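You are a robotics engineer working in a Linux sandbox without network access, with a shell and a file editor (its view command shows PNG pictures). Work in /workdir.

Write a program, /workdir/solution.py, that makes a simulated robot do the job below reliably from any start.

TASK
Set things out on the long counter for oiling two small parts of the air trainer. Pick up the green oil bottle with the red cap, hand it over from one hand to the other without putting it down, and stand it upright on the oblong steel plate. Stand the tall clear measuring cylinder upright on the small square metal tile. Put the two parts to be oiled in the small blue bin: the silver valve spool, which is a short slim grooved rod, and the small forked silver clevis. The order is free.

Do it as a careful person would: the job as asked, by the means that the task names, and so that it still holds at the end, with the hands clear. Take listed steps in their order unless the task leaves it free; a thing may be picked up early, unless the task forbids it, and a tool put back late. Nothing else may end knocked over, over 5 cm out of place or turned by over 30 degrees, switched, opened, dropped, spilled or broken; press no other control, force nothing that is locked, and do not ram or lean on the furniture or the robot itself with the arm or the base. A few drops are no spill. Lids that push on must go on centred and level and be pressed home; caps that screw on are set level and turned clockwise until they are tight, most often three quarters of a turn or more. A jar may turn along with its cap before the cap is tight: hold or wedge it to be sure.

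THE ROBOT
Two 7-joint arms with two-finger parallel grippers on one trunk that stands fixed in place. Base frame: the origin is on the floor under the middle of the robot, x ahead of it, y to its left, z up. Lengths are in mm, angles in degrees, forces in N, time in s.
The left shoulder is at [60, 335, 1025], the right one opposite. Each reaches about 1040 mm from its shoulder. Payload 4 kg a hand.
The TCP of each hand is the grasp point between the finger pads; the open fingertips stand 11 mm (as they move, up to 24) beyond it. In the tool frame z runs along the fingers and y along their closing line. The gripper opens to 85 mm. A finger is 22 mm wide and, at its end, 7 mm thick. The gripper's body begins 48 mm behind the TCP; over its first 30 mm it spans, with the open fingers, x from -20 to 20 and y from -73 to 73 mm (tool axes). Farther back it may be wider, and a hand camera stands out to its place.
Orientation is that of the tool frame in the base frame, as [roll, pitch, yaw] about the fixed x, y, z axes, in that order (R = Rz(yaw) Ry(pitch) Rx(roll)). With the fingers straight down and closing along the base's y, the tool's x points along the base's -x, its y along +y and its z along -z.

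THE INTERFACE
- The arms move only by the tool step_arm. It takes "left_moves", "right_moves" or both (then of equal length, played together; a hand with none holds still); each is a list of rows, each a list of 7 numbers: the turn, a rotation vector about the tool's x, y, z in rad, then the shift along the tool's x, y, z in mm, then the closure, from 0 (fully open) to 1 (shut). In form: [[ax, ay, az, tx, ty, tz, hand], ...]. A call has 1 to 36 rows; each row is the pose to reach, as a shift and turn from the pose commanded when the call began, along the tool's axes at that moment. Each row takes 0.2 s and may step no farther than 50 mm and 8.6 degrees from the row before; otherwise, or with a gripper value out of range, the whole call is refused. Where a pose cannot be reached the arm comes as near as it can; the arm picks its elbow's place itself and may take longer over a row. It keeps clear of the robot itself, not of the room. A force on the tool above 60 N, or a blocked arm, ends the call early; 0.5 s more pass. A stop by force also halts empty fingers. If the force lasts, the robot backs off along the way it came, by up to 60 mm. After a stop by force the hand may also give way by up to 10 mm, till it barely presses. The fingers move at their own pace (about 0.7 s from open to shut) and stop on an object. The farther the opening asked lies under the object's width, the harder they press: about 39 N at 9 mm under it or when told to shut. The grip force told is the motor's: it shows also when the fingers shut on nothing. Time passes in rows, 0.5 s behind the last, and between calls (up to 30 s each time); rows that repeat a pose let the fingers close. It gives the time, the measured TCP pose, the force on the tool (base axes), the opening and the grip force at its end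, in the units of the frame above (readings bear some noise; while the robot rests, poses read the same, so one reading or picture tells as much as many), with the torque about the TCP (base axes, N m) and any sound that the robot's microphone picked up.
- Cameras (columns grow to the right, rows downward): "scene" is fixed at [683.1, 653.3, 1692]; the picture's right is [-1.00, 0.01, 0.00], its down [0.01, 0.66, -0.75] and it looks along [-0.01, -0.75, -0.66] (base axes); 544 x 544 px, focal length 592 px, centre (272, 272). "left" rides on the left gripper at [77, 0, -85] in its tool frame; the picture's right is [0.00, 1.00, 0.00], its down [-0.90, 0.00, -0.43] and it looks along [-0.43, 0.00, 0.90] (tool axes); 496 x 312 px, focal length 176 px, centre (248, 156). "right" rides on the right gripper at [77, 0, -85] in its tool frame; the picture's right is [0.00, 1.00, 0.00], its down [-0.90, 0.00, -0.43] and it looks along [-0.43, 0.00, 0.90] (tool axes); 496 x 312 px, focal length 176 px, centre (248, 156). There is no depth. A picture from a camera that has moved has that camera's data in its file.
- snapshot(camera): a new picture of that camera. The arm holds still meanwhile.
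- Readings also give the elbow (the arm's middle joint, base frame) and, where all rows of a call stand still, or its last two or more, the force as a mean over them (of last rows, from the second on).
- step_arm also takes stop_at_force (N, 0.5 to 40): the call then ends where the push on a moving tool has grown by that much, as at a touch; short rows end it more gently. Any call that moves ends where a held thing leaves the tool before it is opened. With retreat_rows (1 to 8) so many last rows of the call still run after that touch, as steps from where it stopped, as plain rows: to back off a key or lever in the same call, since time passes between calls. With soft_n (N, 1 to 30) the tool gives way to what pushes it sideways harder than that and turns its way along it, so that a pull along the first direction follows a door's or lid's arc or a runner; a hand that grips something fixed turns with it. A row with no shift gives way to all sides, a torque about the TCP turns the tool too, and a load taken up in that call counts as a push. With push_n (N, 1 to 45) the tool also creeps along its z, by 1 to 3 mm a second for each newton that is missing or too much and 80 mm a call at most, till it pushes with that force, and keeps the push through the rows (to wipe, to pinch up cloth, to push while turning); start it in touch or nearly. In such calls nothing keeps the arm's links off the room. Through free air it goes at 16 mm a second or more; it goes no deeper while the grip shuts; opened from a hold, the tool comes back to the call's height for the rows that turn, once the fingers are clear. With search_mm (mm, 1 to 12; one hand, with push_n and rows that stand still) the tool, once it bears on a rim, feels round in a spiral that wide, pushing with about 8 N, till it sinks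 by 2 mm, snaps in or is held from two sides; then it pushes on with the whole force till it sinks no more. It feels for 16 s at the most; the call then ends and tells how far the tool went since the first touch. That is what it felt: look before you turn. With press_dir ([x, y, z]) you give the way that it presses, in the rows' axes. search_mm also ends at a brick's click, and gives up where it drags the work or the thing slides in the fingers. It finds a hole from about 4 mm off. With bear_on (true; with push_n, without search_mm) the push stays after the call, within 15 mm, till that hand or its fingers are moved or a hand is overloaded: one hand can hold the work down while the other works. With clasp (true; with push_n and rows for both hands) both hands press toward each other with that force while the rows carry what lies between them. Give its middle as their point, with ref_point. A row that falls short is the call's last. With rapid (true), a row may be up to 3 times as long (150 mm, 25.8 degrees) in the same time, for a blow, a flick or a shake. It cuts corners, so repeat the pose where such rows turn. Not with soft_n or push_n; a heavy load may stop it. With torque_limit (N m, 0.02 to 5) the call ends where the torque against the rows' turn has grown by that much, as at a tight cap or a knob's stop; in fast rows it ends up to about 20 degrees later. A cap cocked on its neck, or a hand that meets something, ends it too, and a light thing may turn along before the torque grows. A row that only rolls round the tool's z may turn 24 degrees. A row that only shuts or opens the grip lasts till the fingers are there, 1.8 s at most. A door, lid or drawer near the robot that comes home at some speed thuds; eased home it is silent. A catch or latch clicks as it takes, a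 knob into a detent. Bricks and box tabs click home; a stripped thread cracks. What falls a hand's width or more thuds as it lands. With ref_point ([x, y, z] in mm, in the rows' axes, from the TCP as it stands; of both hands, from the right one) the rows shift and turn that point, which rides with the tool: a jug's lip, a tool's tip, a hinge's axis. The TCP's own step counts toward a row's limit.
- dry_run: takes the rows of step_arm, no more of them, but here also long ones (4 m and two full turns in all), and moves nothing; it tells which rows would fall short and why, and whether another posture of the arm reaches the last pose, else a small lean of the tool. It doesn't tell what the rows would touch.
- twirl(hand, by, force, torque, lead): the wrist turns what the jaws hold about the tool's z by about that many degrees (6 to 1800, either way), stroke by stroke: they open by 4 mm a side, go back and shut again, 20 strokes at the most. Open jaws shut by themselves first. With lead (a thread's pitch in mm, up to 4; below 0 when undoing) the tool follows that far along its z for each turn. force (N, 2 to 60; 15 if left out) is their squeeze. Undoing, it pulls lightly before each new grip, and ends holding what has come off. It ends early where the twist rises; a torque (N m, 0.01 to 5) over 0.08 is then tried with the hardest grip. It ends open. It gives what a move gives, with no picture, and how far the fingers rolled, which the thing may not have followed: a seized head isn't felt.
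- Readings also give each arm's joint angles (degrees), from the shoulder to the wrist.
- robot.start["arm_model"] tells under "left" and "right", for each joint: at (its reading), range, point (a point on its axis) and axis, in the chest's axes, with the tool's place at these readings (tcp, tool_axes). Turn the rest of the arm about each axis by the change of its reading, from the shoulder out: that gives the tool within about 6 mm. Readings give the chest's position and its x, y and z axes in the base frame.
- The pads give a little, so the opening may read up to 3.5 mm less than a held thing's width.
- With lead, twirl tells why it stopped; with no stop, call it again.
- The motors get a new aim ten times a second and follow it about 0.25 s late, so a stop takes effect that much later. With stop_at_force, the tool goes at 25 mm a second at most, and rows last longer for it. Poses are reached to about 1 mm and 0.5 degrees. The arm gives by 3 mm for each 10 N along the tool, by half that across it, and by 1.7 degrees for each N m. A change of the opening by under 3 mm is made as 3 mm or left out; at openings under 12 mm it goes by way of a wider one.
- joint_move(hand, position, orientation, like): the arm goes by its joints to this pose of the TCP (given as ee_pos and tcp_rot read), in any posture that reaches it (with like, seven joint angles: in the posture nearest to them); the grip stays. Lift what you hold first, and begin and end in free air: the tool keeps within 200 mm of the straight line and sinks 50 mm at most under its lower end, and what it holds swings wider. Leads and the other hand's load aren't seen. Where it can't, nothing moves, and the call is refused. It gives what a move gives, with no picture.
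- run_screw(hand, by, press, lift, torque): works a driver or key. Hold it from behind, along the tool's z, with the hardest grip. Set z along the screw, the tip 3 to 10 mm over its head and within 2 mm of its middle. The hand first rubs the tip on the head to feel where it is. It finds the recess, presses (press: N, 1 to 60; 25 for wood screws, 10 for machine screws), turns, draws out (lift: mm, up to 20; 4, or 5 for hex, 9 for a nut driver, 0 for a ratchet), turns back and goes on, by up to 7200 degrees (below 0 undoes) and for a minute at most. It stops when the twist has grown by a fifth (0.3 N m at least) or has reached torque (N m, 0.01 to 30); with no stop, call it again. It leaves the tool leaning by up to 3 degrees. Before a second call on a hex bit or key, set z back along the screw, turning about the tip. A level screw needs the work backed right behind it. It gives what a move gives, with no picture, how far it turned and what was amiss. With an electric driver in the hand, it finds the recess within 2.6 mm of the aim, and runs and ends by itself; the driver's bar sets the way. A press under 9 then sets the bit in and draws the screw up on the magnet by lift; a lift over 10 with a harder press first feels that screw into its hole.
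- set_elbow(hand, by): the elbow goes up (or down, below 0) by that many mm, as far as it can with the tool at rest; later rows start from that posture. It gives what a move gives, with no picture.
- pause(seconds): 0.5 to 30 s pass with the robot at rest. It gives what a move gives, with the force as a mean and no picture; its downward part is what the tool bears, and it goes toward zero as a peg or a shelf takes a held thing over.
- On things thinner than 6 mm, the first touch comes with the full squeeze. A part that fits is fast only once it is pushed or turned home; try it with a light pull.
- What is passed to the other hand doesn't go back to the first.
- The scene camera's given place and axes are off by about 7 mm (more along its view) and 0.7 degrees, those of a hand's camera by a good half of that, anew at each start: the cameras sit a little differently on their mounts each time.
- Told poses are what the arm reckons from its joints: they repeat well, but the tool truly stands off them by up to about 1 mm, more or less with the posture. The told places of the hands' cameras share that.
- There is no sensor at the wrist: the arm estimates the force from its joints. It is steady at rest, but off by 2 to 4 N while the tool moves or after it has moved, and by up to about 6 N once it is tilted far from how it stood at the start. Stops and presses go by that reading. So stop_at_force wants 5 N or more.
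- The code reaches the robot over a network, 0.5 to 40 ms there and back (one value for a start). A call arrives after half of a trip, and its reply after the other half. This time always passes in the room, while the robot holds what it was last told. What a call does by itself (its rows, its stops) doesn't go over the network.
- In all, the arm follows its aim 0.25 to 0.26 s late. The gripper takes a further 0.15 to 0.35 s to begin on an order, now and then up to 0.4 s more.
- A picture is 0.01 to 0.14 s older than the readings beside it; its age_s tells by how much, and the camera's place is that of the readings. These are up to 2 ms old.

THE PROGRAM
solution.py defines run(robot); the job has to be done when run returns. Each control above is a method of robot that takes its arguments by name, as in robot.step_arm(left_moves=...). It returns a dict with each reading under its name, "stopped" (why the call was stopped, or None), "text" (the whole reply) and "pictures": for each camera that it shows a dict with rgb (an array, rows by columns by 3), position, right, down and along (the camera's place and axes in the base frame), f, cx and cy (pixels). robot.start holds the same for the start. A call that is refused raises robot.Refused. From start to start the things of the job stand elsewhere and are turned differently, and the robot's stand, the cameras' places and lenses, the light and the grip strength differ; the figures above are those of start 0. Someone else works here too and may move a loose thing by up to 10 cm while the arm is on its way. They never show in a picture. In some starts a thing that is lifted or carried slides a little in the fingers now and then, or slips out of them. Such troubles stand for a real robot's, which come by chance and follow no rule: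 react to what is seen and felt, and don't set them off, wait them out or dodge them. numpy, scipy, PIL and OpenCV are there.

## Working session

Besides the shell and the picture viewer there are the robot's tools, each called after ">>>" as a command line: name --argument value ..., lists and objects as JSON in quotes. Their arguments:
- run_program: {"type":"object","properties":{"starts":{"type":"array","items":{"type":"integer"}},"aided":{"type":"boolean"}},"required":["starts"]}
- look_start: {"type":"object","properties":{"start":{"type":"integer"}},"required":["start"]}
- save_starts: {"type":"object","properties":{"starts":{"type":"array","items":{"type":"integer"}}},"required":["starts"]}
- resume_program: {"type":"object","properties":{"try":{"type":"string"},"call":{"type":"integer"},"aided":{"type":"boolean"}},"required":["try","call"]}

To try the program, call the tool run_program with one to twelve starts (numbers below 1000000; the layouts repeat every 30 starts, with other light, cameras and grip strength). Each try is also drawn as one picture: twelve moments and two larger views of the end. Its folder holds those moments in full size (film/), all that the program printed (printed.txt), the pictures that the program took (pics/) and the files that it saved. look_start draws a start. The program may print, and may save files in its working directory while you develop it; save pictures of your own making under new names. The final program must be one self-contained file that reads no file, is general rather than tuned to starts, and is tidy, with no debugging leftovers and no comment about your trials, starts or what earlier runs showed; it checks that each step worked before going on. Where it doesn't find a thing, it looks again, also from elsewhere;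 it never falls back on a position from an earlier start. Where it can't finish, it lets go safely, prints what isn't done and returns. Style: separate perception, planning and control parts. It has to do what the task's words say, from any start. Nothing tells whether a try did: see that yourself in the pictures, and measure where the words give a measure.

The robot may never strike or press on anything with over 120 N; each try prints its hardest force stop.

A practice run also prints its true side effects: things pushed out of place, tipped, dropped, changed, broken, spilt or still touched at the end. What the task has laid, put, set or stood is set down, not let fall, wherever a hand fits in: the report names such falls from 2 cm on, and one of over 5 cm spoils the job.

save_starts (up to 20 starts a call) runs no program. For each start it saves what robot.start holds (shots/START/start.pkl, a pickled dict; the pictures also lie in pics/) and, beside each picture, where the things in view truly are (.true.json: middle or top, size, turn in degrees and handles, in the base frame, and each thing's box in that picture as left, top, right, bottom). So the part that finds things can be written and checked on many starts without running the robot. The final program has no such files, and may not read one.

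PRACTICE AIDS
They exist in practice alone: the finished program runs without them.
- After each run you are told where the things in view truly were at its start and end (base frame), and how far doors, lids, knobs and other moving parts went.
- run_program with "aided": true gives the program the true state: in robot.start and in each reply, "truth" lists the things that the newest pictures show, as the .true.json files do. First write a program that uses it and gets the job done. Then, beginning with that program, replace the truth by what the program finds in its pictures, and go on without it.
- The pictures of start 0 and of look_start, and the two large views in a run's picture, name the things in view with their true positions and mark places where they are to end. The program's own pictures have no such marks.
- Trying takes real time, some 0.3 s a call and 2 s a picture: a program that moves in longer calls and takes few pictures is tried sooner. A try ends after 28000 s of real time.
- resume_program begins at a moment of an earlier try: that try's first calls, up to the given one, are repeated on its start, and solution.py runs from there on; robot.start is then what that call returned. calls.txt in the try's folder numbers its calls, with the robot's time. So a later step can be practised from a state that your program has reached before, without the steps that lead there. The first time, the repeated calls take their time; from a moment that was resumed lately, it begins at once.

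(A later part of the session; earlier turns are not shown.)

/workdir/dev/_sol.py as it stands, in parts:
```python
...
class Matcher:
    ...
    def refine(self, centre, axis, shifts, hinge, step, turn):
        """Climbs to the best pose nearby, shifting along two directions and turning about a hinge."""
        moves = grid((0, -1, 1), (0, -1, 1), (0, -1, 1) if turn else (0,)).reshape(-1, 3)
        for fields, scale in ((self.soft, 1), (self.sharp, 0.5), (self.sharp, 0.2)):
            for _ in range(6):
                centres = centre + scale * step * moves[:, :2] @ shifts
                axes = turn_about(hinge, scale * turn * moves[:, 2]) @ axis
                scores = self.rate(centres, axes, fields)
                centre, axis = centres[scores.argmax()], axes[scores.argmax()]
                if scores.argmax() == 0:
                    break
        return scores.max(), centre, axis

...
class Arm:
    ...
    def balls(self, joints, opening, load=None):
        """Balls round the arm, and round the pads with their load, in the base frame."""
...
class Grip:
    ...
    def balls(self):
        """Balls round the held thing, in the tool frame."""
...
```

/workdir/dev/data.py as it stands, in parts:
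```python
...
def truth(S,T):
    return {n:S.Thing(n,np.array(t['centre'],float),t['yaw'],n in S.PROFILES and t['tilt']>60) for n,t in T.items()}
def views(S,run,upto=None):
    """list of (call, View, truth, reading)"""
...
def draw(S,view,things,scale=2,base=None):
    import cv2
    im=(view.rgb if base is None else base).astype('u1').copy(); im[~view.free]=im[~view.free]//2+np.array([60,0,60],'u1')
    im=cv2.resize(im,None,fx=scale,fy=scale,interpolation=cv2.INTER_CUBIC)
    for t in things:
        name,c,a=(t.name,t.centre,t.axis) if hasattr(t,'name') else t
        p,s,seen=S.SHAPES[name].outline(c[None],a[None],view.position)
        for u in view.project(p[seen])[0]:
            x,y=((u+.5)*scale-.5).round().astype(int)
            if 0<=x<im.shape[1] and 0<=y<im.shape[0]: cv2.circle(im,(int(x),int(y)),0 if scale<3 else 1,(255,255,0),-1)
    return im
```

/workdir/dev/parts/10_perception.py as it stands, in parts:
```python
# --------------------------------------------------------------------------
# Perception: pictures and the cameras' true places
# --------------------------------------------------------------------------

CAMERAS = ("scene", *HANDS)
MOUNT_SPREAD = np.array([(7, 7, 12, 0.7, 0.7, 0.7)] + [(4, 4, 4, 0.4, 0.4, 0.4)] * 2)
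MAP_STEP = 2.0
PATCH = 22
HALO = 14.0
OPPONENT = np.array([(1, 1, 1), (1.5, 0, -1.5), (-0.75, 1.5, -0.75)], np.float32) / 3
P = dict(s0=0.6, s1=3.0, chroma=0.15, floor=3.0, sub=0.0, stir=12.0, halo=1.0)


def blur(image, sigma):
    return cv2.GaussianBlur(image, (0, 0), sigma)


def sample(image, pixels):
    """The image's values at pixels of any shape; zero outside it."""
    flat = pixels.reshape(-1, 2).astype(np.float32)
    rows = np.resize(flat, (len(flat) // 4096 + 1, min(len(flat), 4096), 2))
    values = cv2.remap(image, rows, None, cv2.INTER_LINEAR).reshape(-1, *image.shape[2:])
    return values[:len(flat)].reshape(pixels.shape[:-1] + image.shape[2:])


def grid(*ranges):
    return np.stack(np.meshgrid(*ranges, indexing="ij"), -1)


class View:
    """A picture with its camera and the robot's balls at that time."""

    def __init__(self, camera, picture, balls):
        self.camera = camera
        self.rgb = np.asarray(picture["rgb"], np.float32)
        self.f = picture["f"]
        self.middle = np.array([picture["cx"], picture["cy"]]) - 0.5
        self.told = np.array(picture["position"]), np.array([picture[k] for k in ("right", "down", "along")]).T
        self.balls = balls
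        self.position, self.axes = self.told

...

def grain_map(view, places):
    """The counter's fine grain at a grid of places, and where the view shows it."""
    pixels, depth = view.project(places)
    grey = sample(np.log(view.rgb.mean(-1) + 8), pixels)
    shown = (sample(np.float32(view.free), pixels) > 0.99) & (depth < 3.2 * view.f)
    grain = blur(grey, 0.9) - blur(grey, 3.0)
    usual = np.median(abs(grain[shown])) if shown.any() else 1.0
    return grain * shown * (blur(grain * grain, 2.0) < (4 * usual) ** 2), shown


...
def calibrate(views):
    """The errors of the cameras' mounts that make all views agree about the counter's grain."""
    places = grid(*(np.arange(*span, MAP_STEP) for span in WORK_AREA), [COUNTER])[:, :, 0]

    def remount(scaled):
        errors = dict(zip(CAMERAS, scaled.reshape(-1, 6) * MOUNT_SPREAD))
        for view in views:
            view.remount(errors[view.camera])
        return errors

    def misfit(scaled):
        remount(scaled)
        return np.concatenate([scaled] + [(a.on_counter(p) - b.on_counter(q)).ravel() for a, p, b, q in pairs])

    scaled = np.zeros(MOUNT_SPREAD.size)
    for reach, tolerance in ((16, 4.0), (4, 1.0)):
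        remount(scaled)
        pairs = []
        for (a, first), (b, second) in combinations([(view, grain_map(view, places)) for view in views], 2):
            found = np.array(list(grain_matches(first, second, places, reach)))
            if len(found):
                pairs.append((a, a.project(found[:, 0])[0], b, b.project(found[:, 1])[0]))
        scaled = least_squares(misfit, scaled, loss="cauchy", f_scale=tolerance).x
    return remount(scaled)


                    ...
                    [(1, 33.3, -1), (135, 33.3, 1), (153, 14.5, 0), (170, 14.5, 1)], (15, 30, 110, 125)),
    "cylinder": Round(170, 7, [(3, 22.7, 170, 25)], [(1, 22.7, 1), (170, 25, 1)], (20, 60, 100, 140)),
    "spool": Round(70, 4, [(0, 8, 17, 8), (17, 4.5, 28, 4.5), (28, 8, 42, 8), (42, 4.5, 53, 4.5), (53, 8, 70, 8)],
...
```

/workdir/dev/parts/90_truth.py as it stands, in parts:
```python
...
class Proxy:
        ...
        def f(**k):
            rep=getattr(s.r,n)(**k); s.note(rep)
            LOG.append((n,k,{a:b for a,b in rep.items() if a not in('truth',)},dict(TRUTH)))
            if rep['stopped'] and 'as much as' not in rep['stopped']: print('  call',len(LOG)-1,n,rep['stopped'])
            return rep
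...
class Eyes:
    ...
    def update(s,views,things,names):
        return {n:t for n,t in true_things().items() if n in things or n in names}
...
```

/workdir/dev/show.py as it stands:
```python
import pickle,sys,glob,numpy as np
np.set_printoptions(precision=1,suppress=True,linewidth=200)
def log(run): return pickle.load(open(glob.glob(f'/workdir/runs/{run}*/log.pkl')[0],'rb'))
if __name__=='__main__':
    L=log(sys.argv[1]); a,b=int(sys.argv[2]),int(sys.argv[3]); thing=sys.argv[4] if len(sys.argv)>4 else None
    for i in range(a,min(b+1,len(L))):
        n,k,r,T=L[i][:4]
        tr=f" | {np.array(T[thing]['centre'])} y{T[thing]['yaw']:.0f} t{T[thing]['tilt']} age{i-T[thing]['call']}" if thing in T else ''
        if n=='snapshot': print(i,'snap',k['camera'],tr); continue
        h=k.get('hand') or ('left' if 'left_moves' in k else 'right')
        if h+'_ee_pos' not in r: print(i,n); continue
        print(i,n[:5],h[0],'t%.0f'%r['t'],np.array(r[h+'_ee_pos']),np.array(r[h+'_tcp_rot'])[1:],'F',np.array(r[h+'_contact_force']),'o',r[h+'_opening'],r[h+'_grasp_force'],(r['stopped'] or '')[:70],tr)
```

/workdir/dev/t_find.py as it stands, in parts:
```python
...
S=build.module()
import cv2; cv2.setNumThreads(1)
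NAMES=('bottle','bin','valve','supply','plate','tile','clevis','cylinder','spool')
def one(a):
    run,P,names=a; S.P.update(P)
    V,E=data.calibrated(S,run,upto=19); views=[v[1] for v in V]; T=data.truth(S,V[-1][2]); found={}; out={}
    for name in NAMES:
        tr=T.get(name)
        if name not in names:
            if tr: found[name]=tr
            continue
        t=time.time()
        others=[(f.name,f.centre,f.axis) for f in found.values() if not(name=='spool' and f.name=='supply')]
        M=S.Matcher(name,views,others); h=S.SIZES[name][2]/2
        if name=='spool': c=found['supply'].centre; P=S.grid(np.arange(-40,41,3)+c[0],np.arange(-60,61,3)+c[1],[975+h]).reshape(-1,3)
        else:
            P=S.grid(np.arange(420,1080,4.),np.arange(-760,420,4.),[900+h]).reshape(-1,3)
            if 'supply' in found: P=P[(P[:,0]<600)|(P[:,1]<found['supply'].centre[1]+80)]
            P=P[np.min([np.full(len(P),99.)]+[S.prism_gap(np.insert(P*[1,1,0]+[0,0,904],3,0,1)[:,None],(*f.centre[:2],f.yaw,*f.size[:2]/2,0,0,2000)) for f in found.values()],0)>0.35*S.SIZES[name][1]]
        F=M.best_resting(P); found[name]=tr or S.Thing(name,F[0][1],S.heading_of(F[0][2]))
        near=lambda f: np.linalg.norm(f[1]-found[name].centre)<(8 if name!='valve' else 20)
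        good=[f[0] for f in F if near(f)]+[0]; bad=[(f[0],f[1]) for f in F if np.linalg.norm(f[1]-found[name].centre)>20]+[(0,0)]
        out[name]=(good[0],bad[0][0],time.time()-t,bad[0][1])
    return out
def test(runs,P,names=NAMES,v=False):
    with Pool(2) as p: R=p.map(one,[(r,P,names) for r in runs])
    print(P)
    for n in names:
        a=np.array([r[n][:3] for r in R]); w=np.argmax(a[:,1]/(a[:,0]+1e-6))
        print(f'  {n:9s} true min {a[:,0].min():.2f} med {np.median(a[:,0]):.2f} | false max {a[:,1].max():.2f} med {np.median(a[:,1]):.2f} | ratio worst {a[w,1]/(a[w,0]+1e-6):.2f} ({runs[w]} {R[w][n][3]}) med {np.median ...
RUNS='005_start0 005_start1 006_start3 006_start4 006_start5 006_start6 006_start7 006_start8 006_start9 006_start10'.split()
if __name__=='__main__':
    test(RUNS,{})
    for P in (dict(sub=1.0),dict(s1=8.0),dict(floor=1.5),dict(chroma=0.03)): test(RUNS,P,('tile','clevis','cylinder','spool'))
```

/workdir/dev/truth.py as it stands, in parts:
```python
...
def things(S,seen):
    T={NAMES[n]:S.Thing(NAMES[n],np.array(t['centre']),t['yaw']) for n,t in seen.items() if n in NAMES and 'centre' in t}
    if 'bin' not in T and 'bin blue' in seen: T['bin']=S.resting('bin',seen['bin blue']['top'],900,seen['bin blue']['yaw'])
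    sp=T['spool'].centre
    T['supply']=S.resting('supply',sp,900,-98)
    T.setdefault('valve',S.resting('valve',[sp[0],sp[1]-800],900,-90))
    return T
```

```bash
cd /workdir/dev; cat > parts/00_head.py <<'E'
"""Sets out the oil bottle, the measuring cylinder, the valve spool and the clevis.

Lengths are in mm and angles in degrees, in the base frame. A hand's pose is
[x, y, z, heading, pitch]: the fingers point along the heading, pitched below
the horizontal, and their closing line is level.
"""

from dataclasses import dataclass, replace
from functools import cached_property
from itertools import combinations, permutations, product

import cv2
import numpy as np
from scipy.optimize import least_squares
from scipy.sparse.csgraph import dijkstra
from scipy.spatial.transform import Rotation

# --------------------------------------------------------------------------
# The things and the robot
# --------------------------------------------------------------------------

COUNTER = 900.0
WORK_AREA = ((404, 1080), (-780, 440))
TRAINER_FRONT = 580.0
TRAINER_GAP = 92.0
BIN_FLOOR = 3.0
BIN_INSIDE = 52.5
FULL_OPENING = 85.0
HANDS = ("left", "right")
OTHER = {"left": "right", "right": "left"}
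UP = np.array([0.0, 0.0, 1.0])

SIZES = {  # in the order in which they are looked for, the plainest first
    "bottle": (67, 67, 170),
    "bin": (120, 120, 50),
    "valve": (52, 36, 36),
    "supply": (126, 80, 75),
    "plate": (140, 70, 12),
    "tile": (64, 64, 9),
    "spool": (70, 16, 16),
    "clevis": (51, 20, 20),
    "cylinder": (50, 50, 170),
}
PROFILES = {  # (height, radius) of the two vessels
    "bottle": ((0, 33.3), (132, 33.3), (152, 14), (170, 14)),
    "cylinder": ((0, 22.7), (170, 25)),
}
PARTS = ("clevis", "spool")
WEIGHTS = {"bottle": 4.5, "cylinder": 1.5, "clevis": 1.0, "spool": 1.0}
GOALS = {"bottle": "plate", "cylinder": "tile", "clevis": "bin", "spool": "bin"}
SUPPORTS = {name: ("supply", "bin", "plate", "tile") for name in PARTS} | {name: ("plate", "tile") for name in PROFILES}


def level(heading):
    """The horizontal unit vector of a heading."""
    h = np.radians(heading)
    return np.stack([np.cos(h), np.sin(h), np.zeros_like(h)], -1)


def heading_of(vector):
    return np.degrees(np.arctan2(vector[..., 1], vector[..., 0]))


def wrap(angle, period=360.0):
    return (angle + period / 2) % period - period / 2


def length(vectors):
    return np.linalg.norm(vectors, axis=-1)


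def unit(vectors):
    return vectors / np.maximum(length(vectors), 1e-9)[..., None]


def grid(*ranges):
    return np.stack(np.meshgrid(*ranges, indexing="ij"), -1)


def turn_about(axis, degrees):
    k = np.cross(np.eye(3), axis)
    angle = np.radians(degrees)[..., None, None]
    return np.eye(3) + np.sin(angle) * k + (1 - np.cos(angle)) * (k @ k)


def tool_axes(heading, pitch):
    """The tool's axes as columns, with the camera on the upper side."""
    p = np.radians(pitch)[..., None]
    x = level(heading) * np.sin(p) + UP * np.cos(p)
    z = level(heading) * np.cos(p) - UP * np.sin(p)
    return np.stack([x, np.cross(z, x), z], -1)


def pose_of(position, axes):
    angles = heading_of(axes[..., 1]) + 90, np.degrees(np.arctan2(-axes[..., 2, 2], axes[..., 2, 0]))
    return np.concatenate([position, np.stack([wrap(angles[0]), angles[1]], -1)], -1)


def radius_at(name, height):
    return np.interp(height, *zip(*PROFILES[name]))


@dataclass
class Thing:
    """A thing by its middle and its long axis; a vessel's axis points to its top."""

    name: str
    centre: np.ndarray
    axis: np.ndarray

    @property
    def yaw(self):
        return heading_of(self.axis)

    @property
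    def standing(self):
        return self.name in PROFILES and self.axis[2] > 0.7

    @property
    def size(self):
        size = np.array(SIZES[self.name], float)
        return size[::-1] if self.name in PROFILES and not self.standing else size

    @property
    def foot(self):
        return self.centre[2] - self.size[2] / 2

    @property
    def top(self):
        return self.centre[2] + self.size[2] / 2

    @property
    def seat(self):
        """The height at which other things rest on it or in it."""
        return self.foot + BIN_FLOOR if self.name == "bin" else self.top

    def gap_to(self, places):
        """How far places lie outside its outline, seen from above."""
        offsets = (places - self.centre) @ turn_about(UP, self.yaw)
        if self.standing:
            return length(offsets[..., :2]) - self.size[0] / 2
        outside = abs(offsets[..., :2]) - self.size[:2] / 2
        return length(np.maximum(outside, 0)) + np.minimum(outside.max(-1), 0)


def upright(name, place, surface):
    """A vessel standing at a place on a surface of the given height."""
    return Thing(name, np.array([place[0], place[1], surface + SIZES[name][2] / 2]), UP)


def support_of(thing, things):
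    for name in SUPPORTS.get(thing.name, ()):
        if name in things and things[name].gap_to(thing.centre) < 0 and abs(things[name].seat - thing.foot) < 5:
            return name
    return "counter"


def trainer_side(things):
    """The trainer stands to the left of the supply box."""
    return things["supply"].centre[1] + TRAINER_GAP if "supply" in things else 300.0


E
python3 - <<'E'
s=open('/workdir/dev/parts/10_perception.py').read()
cal=s[s.index("def grain_map"):s.index("# --------------------------------------------------------------------------\n# Perception: the things' outlines")]
head='''# --------------------------------------------------------------------------
# Perception: pictures and the cameras' true places
# --------------------------------------------------------------------------

CAMERAS = ("scene", *HANDS)
MOUNT_SPREAD = np.array([(7, 7, 12, 0.7, 0.7, 0.7)] + [(4, 4, 4, 0.4, 0.4, 0.4)] * 2)
OPPONENT_COLOURS = np.float32([(1, 1, 1), (1.5, 0, -1.5), (-0.75, 1.5, -0.75)]) / 3
MAP_STEP = 2.0
PATCH = 22


def blur(image, sigma):
    return cv2.GaussianBlur(image, (0, 0), sigma)


def sample(image, columns, rows):
    """The image's values at tables of pixels; zero outside it."""
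    return cv2.remap(image, np.float32(columns), np.float32(rows), cv2.INTER_LINEAR)


class View:
    """A picture with its camera and the robot's balls at that time."""

    def __init__(self, camera, picture, balls):
        self.camera = camera
        self.rgb = np.float32(picture["rgb"])
        self.f = float(picture["f"])
        self.middle = np.float32([picture["cx"], picture["cy"]]) - 0.5
        self.told = np.array(picture["position"]), np.array([picture[k] for k in ("right", "down", "along")]).T
        self.position, self.axes = self.told
        self.balls = balls
        self.edge_maps = {}

    def remount(self, error):
        """Corrects the told place by a shift and a turn in the camera's own axes."""
        position, axes = self.told
        self.position = position + axes @ error[:3]
        self.axes = axes @ Rotation.from_rotvec(np.radians(error[3:])).as_matrix()

    def pixels(self, x, y, z):
        """Columns and rows of points in the camera's axes; those behind it fall outside the picture."""
        scale = self.f / np.maximum(z, 1e-3)
        return np.clip(x * scale + self.middle[0], -5000, 5000), np.clip(y * scale + self.middle[1], -5000, 5000)

    def project(self, points):
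        """Columns, rows and depths of points in the base frame."""
        x, y, z = np.moveaxis((points - self.position) @ self.axes, -1, 0)
        return *self.pixels(x, y, z), z

    def on_counter(self, columns, rows):
        rays = np.stack([columns - self.middle[0], rows - self.middle[1], 0 * rows + self.f], -1) @ self.axes.T
        return self.position + rays * (COUNTER - self.position[2]) / rays[..., 2:]

    def cover(self, groups):
        """The pixels that lie within or just round the hull of any group of points."""
        mask = np.zeros(self.rgb.shape[:2], np.uint8)
        for points in groups:
            columns, rows, depth = self.project(points)
            if (depth > 2).sum() > 2:
                corners = np.int32(np.stack([columns, rows], -1)[depth > 2].round())
                cv2.fillConvexPoly(mask, cv2.convexHull(corners), 1)
        return cv2.dilate(mask, cv2.getStructuringElement(cv2.MORPH_ELLIPSE, (7, 7))) > 0

    @cached_property
    def free(self):
        """The pixels that the robot leaves free."""
        rays = self.balls[:, :3] - self.position
        side = unit(np.cross(rays, self.axes[:, 0] + 1e-3))
        rings = level(np.arange(0, 360, 30))[:, :2] @ np.stack([side, np.cross(unit(rays), side)], 1)
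        rings = self.balls[:, None, :3] + 1.05 * self.balls[:, None, 3:] * rings
        ahead = (self.project(rings)[2].min(1) > 2) & (length(rays) > 1.5 * self.balls[:, 3])
        return np.pad(~self.cover(rings[ahead])[2:-2, 2:-2], 2)

    @cached_property
    def tints(self):
        """For red, green and blue, how plainly each pixel has that colour."""
        image = np.log(blur(self.rgb, 0.7) + 12)
        pale = self.free & (np.ptp(image, axis=-1) < 0.35)
        image -= np.median(image[pale], 0) if pale.any() else 0
        lead = image - np.maximum(np.roll(image, 1, -1), np.roll(image, 2, -1))
        return np.clip((lead - 0.1) / 0.15, 0, 1)

    def edges(self, scale):
        """Each pixel's edge as a vector of twice its angle, and how busy it is there from 0 to 1."""
        if scale not in self.edge_maps:
            image = np.log(self.rgb + 20) @ OPPONENT_COLOURS.T
            dy, dx = np.gradient(blur(image, 0.6 * scale) - blur(image, 3.5 * scale), axis=(0, 1))
            some = self.free[::3, ::3] | (self.free.mean() < 0.01)
            noise = np.median((dx * dx + dy * dy)[::3, ::3][some], 0)
            gain = 1 / (noise + 0.2 * noise[0] + 1e-8)
            energy, plus, cross = (dx * dx + dy * dy) @ gain, (dx * dx - dy * dy) @ gain, 2 * dx * dy @ gain
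            usual = np.median(energy[::3, ::3][some]) + 1e-6
            around = 0.4 * energy + 0.8 * blur(energy, 1.5 * scale) + 1.5 * usual
            near = blur(energy, 0.8 * scale)
            self.edge_maps[scale] = np.dstack([plus / around, cross / around]), near / (near + 12 * usual)
        return self.edge_maps[scale]


'''
cal=cal.replace('''    pixels, depth = view.project(places)
    grey = sample(np.log(view.rgb.mean(-1) + 8), pixels)
    shown = (sample(np.float32(view.free), pixels) > 0.99) & (depth < 3.2 * view.f)
''','''    *pixels, depth = view.project(places)
    grey = sample(np.log(view.rgb.mean(-1) + 8), *pixels)
    shown = (sample(np.float32(view.free), *pixels) > 0.99) & (depth < 3.2 * view.f)
''').replace("a.on_counter(p) - b.on_counter(q)","a.on_counter(*p) - b.on_counter(*q)").replace("a.project(found[:, 0])[0], b, b.project(found[:, 1])[0]","a.project(found[:, 0])[:2], b, b.project(found[:, 1])[:2]")
shapes='''# --------------------------------------------------------------------------
# Perception: the things' outlines
# --------------------------------------------------------------------------

HALO = 14.0


def halo_round(long, wide):
    """Points a little way off a rectangle."""
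    ring = level(np.arange(0, 360, 22.5))
    return (ring / abs(ring).max(-1, keepdims=True) * (long / 2, wide / 2, 0) + HALO * ring).T


def square(half):
    corners = half * np.array([(1, 1), (-1, 1), (-1, -1), (1, -1)])
    return list(zip(corners, np.roll(corners, 1, 0)))


class Block:
    """The edges of a box that lies level, with more lines (from, to) on its top."""

    faces_the_eye = False

    def __init__(self, size, spacing, lines=()):
        half = np.array(size) / 2
        edges = [(np.array([*a, half[2]]), np.array([*b, half[2]]), UP, UP) for a, b in lines]
        for (i, j, k), s, t in product(((0, 1, 2), (1, 2, 0), (2, 0, 1)), (-1, 1), (-1, 1)):
            along, first, second = np.eye(3)[[i, j, k]] * np.array([[1], [s], [t]])
            if size[i] > 15:
                edges.append((half * (first + second - along), half * (first + second + along), first, second))
        marks = []
        for a, b, first, second in edges:
            count = max(2, round(length(b - a) / spacing))
            marks += [(a + (b - a) * (n + 0.5) / count, (b - a) / count, first, second) for n in range(count)]
        self.points, self.steps, *self.faces = np.float32(marks).transpose(1, 2, 0)
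        self.core = (grid(np.linspace(-0.7, 0.7, 4), (-0.6, 0.6), [0.6]).reshape(-1, 3) * half).T
        self.halo = halo_round(*size[:2])

    def outline(self, eyes):
        """For eyes in the shape's axes: points on its edges, their steps along them, and which are seen."""
        first, second = (eyes @ face > (self.points * face).sum(0) for face in self.faces)
        return self.points, self.steps, first | second


class Round:
    """The edges of a turned shape: sides (height, radius, height, radius), rings (height, radius, facing)."""

    faces_the_eye = True

    def __init__(self, height, spacing, sides, rings, core):
        marks = []
        for (h0, r0, h1, r1), side in product(sides, (-1, 1)):
            count = max(2, round(np.hypot(h1 - h0, r1 - r0) / spacing))
            marks += [(h0 + (h1 - h0) * share - height / 2, r0 + (r1 - r0) * share,
                       (h1 - h0) / count, (r1 - r0) / count, side) for share in (np.arange(count) + 0.5) / count]
        self.sides = np.float32(marks).T
        marks = []
        for h, r, facing in rings:
            count = max(8, round(2 * np.pi * r / spacing))
            marks += [(h - height / 2, r, 2 * np.pi * (n + 0.5) / count, 2 * np.pi * r / count, facing)
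                      for n in range(count)]
        self.rings = np.float32(marks).T
        self.core = np.outer((1, 0, 0), np.array(core) - height / 2)
        self.halo = halo_round(height, 2 * rings[0][1])

    def outline(self, eyes):
        """For eyes in the shape's axes: points on its edges, their steps along them, and which are seen."""
        rise, distance = eyes[:, :1], eyes[:, 2:] + 1e-3
        h, r, dh, dr, side = self.sides
        c = np.clip((r + dr / dh * (rise - h)) / distance, -1, 1)
        s = side * np.sqrt(1 - c * c)
        sides = h, r * s, r * c, dh, dr * s, dr * c, abs(c) < 1
        h, r, angle, step, facing = self.rings
        c, s = np.cos(angle), np.sin(angle)
        rings = h, r * s, r * c, 0 * h, step * c, -step * s, (distance * c > r) | (facing * (rise - h) > 0)
        marks = np.concatenate([np.stack(np.broadcast_arrays(*part), 1) for part in (sides, rings)], 2)
        return marks[:, :3], marks[:, 3:6], marks[:, 6] > 0


SHAPES = {
    "bottle": Round(170, 10, [(3, 33.3, 132, 33.3), (132, 33.3, 152, 15), (153, 14.5, 170, 14.5)],
                    [(1, 33.3, -1), (132, 33.3, 1), (153, 14.5, 0), (170, 14.5, 1)], (10, 25, 105, 120, 135)),
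    "cylinder": Round(170, 7, [(3, 22.7, 170, 25)], [(1, 22.7, 1), (170, 25, 1)], range(25, 150, 20)),
    "spool": Round(70, 4, [(0, 8, 17, 8), (17, 4.5, 28, 4.5), (28, 8, 42, 8), (42, 4.5, 53, 4.5), (53, 8, 70, 8)],
                   [(0, 8, -1), (17, 8, 1), (28, 8, -1), (42, 8, 1), (53, 8, -1), (70, 8, 1)], range(4, 70, 9)),
    "clevis": Block((50, 20, 20), 5, [((-4, -5.5), (25, -5.5)), ((-4, 5.5), (25, 5.5)), ((-4, -5.5), (-4, 5.5))]),
    "plate": Block((140, 70, 12), 12),
    "tile": Block((62, 62, 9), 6),
    "bin": Block((117, 117, 50), 16, square(BIN_INSIDE)),
    "supply": Block((122, 76, 75), 14),
    "valve": Block((52, 36, 36), 9),
}
TINTS = {"valve": 0, "bottle": 1, "bin": 2}
PERIODS = {"bottle": 360, "cylinder": 360, "clevis": 360, "tile": 90, "bin": 90}


def frames_of(shape, centres, axes, view):
    """A shape's axes (as columns) at each pose; a round one turns its z toward the camera."""
    across = unit(np.cross(view.position - centres if shape.faces_the_eye else UP, axes))
    return np.stack([axes, across, np.cross(axes, across)], -1)


def outline_points(thing, view):
    shape = SHAPES[thing.name]
    frame = frames_of(shape, thing.centre, thing.axis, view)
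    points = shape.outline(((view.position - thing.centre) @ frame)[None])[0]
    return thing.centre + (frame @ points.reshape(3, -1)).T


'''
open('/workdir/dev/parts/10_perception.py','w').write(head+cal+shapes)
E
cat > parts/15_search.py <<'E'
# --------------------------------------------------------------------------
# Perception: finding things
# --------------------------------------------------------------------------

SHORT_OUTLINE = 60.0
CANDIDATES = 8
BATCH = 600
BUSIEST = 1500
SURE = {"bottle": 0.25, "bin": 0.3, "valve": 0.2, "supply": 0.3, "plate": 0.35, "tile": 0.28,
        "spool": 0.15, "clevis": 0.3, "cylinder": 0.17}


@dataclass
class Fit:
    """A pose of a thing, how well it matches, and how many pixels of its outline are in view."""

    thing: Thing = None
    score: float = 0.0
    shown: float = 0.0

    @property
    def sure(self):
        return self.thing is not None and self.score > SURE[self.thing.name]


class Matcher:
    """Rates poses of one thing by how well its outline and its colour show in some views."""

    def __init__(self, name, views, others, near):
        self.name, self.shape, self.views = name, SHAPES[name], views
        self.fine, self.coarse = [], []
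        for view in views:
            free = np.float32(view.free & ~view.cover(outline_points(other, view) for other in others))
            fault = 1 - view.tints[..., TINTS[name]] if name in TINTS else view.tints.max(-1)
            pixels_per_mm = view.f / length(near - view.position)
            scale = 1 if pixels_per_mm < 0.75 else 2 if pixels_per_mm < 1.6 else 4
            for maps, (edges, stir) in ((self.fine, view.edges(max(scale // 2, 1))), (self.coarse, view.edges(scale))):
                maps.append([np.dstack([edges * free[..., None], free]), np.dstack([fault * free, stir * free, free])])
            self.coarse[-1][0] = blur(self.coarse[-1][0], 1.3 * scale)

    def evidence(self, view, edges, looks, centres, axes):
        """For each pose: edges found on the outline, its length in view, and the looks within and round it."""
        frames = frames_of(self.shape, centres, axes, view)
        turn, shift = np.float32(view.axes.T @ frames), np.float32((centres - view.position) @ view.axes)[..., None]
        points, steps, seen = self.shape.outline(-(shift * turn).sum(1))
        x, y, z = (turn @ points + shift).transpose(1, 0, 2)
        dx, dy, dz = (turn @ steps).transpose(1, 0, 2)
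        z = np.maximum(z, 1e-3)
        dx, dy = (dx - x * dz / z) * view.f / z, (dy - y * dz / z) * view.f / z
        plus, cross, free = sample(edges, *view.pixels(x, y, z)).transpose(2, 0, 1)
        squared = dx * dx + dy * dy + 1e-9
        weight = seen * np.minimum(np.sqrt(squared), 8)
        found = (weight * (plus * (dy * dy - dx * dx) - 2 * cross * dx * dy) / squared).sum(1)
        shown = (weight * free).sum(1)
        trust = np.clip((shown / (weight.sum(1) + 1e-9) - 0.2) / 0.5, 0, 1)
        within, around = (sample(looks, *view.pixels(*(turn @ np.float32(marks) + shift).transpose(1, 0, 2))).sum(1)
                          for marks in (self.shape.core, self.shape.halo))
        return trust[:, None] * np.column_stack([found, shown, within, around])

    def rate(self, centres, axes, maps):
        """Each pose's score, and the length of its outline that is in view."""
        sums = np.zeros((len(centres), 8))
        for view, (edges, looks) in zip(self.views, maps):
            *pixels, depth = view.project(centres)
            reach = view.middle + 0.4 * max(SIZES[self.name]) * view.f / np.maximum(depth, 1)[:, None]
            rows = np.flatnonzero((abs(np.transpose(pixels) - view.middle) < reach).all(-1) & (depth > 1))
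            for i in range(0, len(rows), BATCH):
                batch = rows[i:i + BATCH]
                sums[batch] += self.evidence(view, edges, looks, centres[batch], axes[batch])
        found, shown, fault, within, inner, _, around, outer = sums.T
        fault = (fault + 0.5 * (self.name in TINTS)) / (inner + 0.5)
        within, around = (within + 0.1) / (inner + 0.5), (around + 0.1) / (outer + 0.5)
        scores = found / (shown + SHORT_OUTLINE)
        if self.name in PARTS:
            return scores * (1 - around) * np.clip(2 * (within - around) + 0.3, 0.1, 2), shown
        if self.name in ("plate", "tile", "cylinder"):
            scores *= 1 - within
        return scores * (1 - fault ** 2), shown

    def refine(self, centre, axis, shifts=np.eye(3)[:2], hinge=UP):
        """Climbs to the best pose nearby, shifting along two directions and turning about a hinge."""
        turn = np.degrees(5.0 / max(SIZES[self.name])) * (abs(axis @ hinge) < 0.9)
        moves = grid((0, -1, 1), (0, -1, 1), (0, -1, 1) if turn else (0,)).reshape(-1, 3)
        for maps, step in ((self.coarse, 1), (self.fine, 0.4), (self.fine, 0.15)):
            for _ in range(5):
                centres = centre + 2.5 * step * moves[:, :2] @ shifts
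                axes = turn_about(hinge, turn * step * moves[:, 2]) @ axis
                scores, shown = self.rate(centres, axes, maps)
                best = scores.argmax()
                centre, axis = centres[best], axes[best]
                if best == 0:
                    break
        return Fit(Thing(self.name, centre, axis), scores[best], shown[best])

    def busiest(self, places):
        """The places round which most edges of the right colour lie."""
        total = 0
        for view, (_, looks) in zip(self.views, self.coarse):
            *pixels, depth = view.project(np.resize(places, (len(places) // 1000 + 1, 1000, 3)))
            spread = np.clip(0.3 * max(SIZES[self.name]) * view.f / max(np.median(depth), 300), 1, 15)
            fault, stir, free = looks.transpose(2, 0, 1)
            total += sample(blur(np.dstack([stir * (1 - fault), free]), spread), *pixels).reshape(-1, 2)
        return places[np.argsort(-(total[:, 0] / (total[:, 1] + 0.3))[:len(places)])[:BUSIEST]]

    def search(self, places, standing):
        """The best fits with the thing's middle near any of the places."""
        axes = UP[None]
        if not standing:
            axes = level(np.arange(0, PERIODS.get(self.name, 180), np.degrees(13.0 / max(SIZES[self.name]))))
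            places = self.busiest(places) if len(places) > BUSIEST else places
        scores = self.rate(np.repeat(places, len(axes), 0), np.tile(axes, (len(places), 1)), self.coarse)[0]
        scores = scores.reshape(len(places), -1)
        fits = []
        while len(fits) < CANDIDATES and scores.max() > 0.01:
            i, j = np.unravel_index(scores.argmax(), scores.shape)
            fits.append(self.refine(places[i], axes[j]))
            scores[length(places - places[i]) < 12] = 0
        return fits


def best_fit(fits):
    return max(fits, key=lambda fit: fit.score, default=Fit())


def hiding(name, support, things):
    """The things whose pixels say nothing about one that rests on the given support."""
    return [thing for other, thing in things.items()
            if other not in (name, support) and not (other == "cylinder" and name == "tile")]


def search(name, views, things, near=None, reach=np.inf, lying=False):
    """Fits of a thing at all free places of the counter and of what it may rest on."""
    size = Thing(name, UP, level(0.0) if lying else UP).size
    step = 4.0 if max(size) < 100 or name == "cylinder" else 6.0
    area = grid(*(np.arange(*span, step) for span in WORK_AREA), [COUNTER]).reshape(-1, 3)
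    if "supply" in things:
        area = area[(area[:, 0] < TRAINER_FRONT + 40) | (area[:, 1] < trainer_side(things))]
    if near is not None:
        area = area[length((area - near)[:, :2]) < reach]
    gaps = {other: thing.gap_to(area) for other, thing in things.items() if other != name and thing.foot < COUNTER + 20}
    fits = []
    for support in ("counter", *(other for other in SUPPORTS.get(name, ()) if other in gaps and not lying)):
        allowed = np.ones(len(area), bool)
        for other, gap in gaps.items():
            allowed &= gap < 0 if other == support else gap > 0.3 * min(size[:2]) * (support == "counter")
        if allowed.any():
            places = area[allowed]
            places[:, 2] = (things[support].seat if support in things else COUNTER) + size[2] / 2
            matcher = Matcher(name, views, hiding(name, support, things), places.mean(0))
            fits += matcher.search(places, name in PROFILES and not lying)
    return fits


E
python3 - <<'E'
s=open('/workdir/dev/data.py').read()
s=s.replace("S.Thing(n,np.array(t['centre'],float),t['yaw'],n in S.PROFILES and t['tilt']>60)","S.Thing(n,np.array(t['centre'],float),S.UP if n in S.PROFILES and t['tilt']<60 else S.level(float(t['yaw'])))")
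s=s[:s.index("    for t in things:")]+'''    for t in things:
        sh=S.SHAPES[t.name]; fr=S.frames_of(sh,t.centre,t.axis,view); seen=sh.outline(((view.position-t.centre)@fr)[None])[2][0]
        c,r,d=view.project(S.outline_points(t,view)[seen])
        for u in zip(c,r):
            x,y=((np.array(u)+.5)*scale-.5).round().astype(int)
            if 0<=x<im.shape[1] and 0<=y<im.shape[0]: cv2.circle(im,(int(x),int(y)),0 if scale<3 else 1,(255,255,0),-1)
    return im
'''
open('/workdir/dev/data.py','w').write(s)
s=open('/workdir/dev/t_find.py').read()
a=s.index("        others=["); b=s.index("        near=lambda")
s=s[:a]+"        F=sorted(S.search(name,views,found),key=lambda f:-f.score); F=[(f.score,f.thing.centre,f.thing.axis) for f in F]; found[name]=tr or S.Thing(name,F[0][1],F[0][2])\n"+s[b:]
s=s.replace("NAMES=('bottle','bin','valve','supply','plate','tile','clevis','cylinder','spool')","NAMES=tuple(S.SIZES)").replace("; S.P.update(P)","")
s=s[:s.index("    test(RUNS,{})")]+"    test(sys.argv[1:] or RUNS,{})\n"
open('/workdir/dev/t_find.py','w').write(s)
E
export OMP_NUM_THREADS=1 OPENBLAS_NUM_THREADS=1; time python3 t_find.py
```

```text
{}
  bottle    true min 0.35 med 0.50 | false max 0.14 med 0.00 | ratio worst 0.39 (005_start0 [ 482. -398.  985.]) med 0.00 | 1.8s
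  bin       true min 0.64 med 0.68 | false max 0.00 med 0.00 | ratio worst 0.00 (005_start0 0) med 0.00 | 1.6s
  valve     true min 0.40 med 0.44 | false max 0.23 med 0.00 | ratio worst 0.54 (006_start8 [ 420. -765.  918.]) med 0.00 | 0.8s
  supply    true min 0.46 med 0.48 | false max 0.35 med 0.25 | ratio worst 0.63 (006_start7 [664. 296. 938.]) med 0.55 | 1.7s
  plate     true min 0.53 med 0.63 | false max 0.35 med 0.31 | ratio worst 0.54 (005_start0 [ 876. -125.  906.]) med 0.52 | 2.5s
  tile      true min 0.30 med 0.62 | false max 0.20 med 0.15 | ratio worst 0.61 (006_start7 [432. -61. 904.]) med 0.23 | 0.9s
  spool     true min 0.19 med 0.30 | false max 0.18 med 0.14 | ratio worst 0.94 (006_start4 [776.  69. 908.]) med 0.52 | 5.4s
  clevis    true min 0.45 med 0.53 | false max 0.34 med 0.25 | ratio worst 0.76 (006_start3 [536.  86. 910.]) med 0.41 | 5.0s
  cylinder  true min 0.27 med 0.34 | false max 0.22 med 0.18 | ratio worst 0.73 (005_start0 [1073.  362.  985.]) med 0.45 | 2.9s
real	2m14.352s
user	3m39.632s
sys	0m1.340s
```

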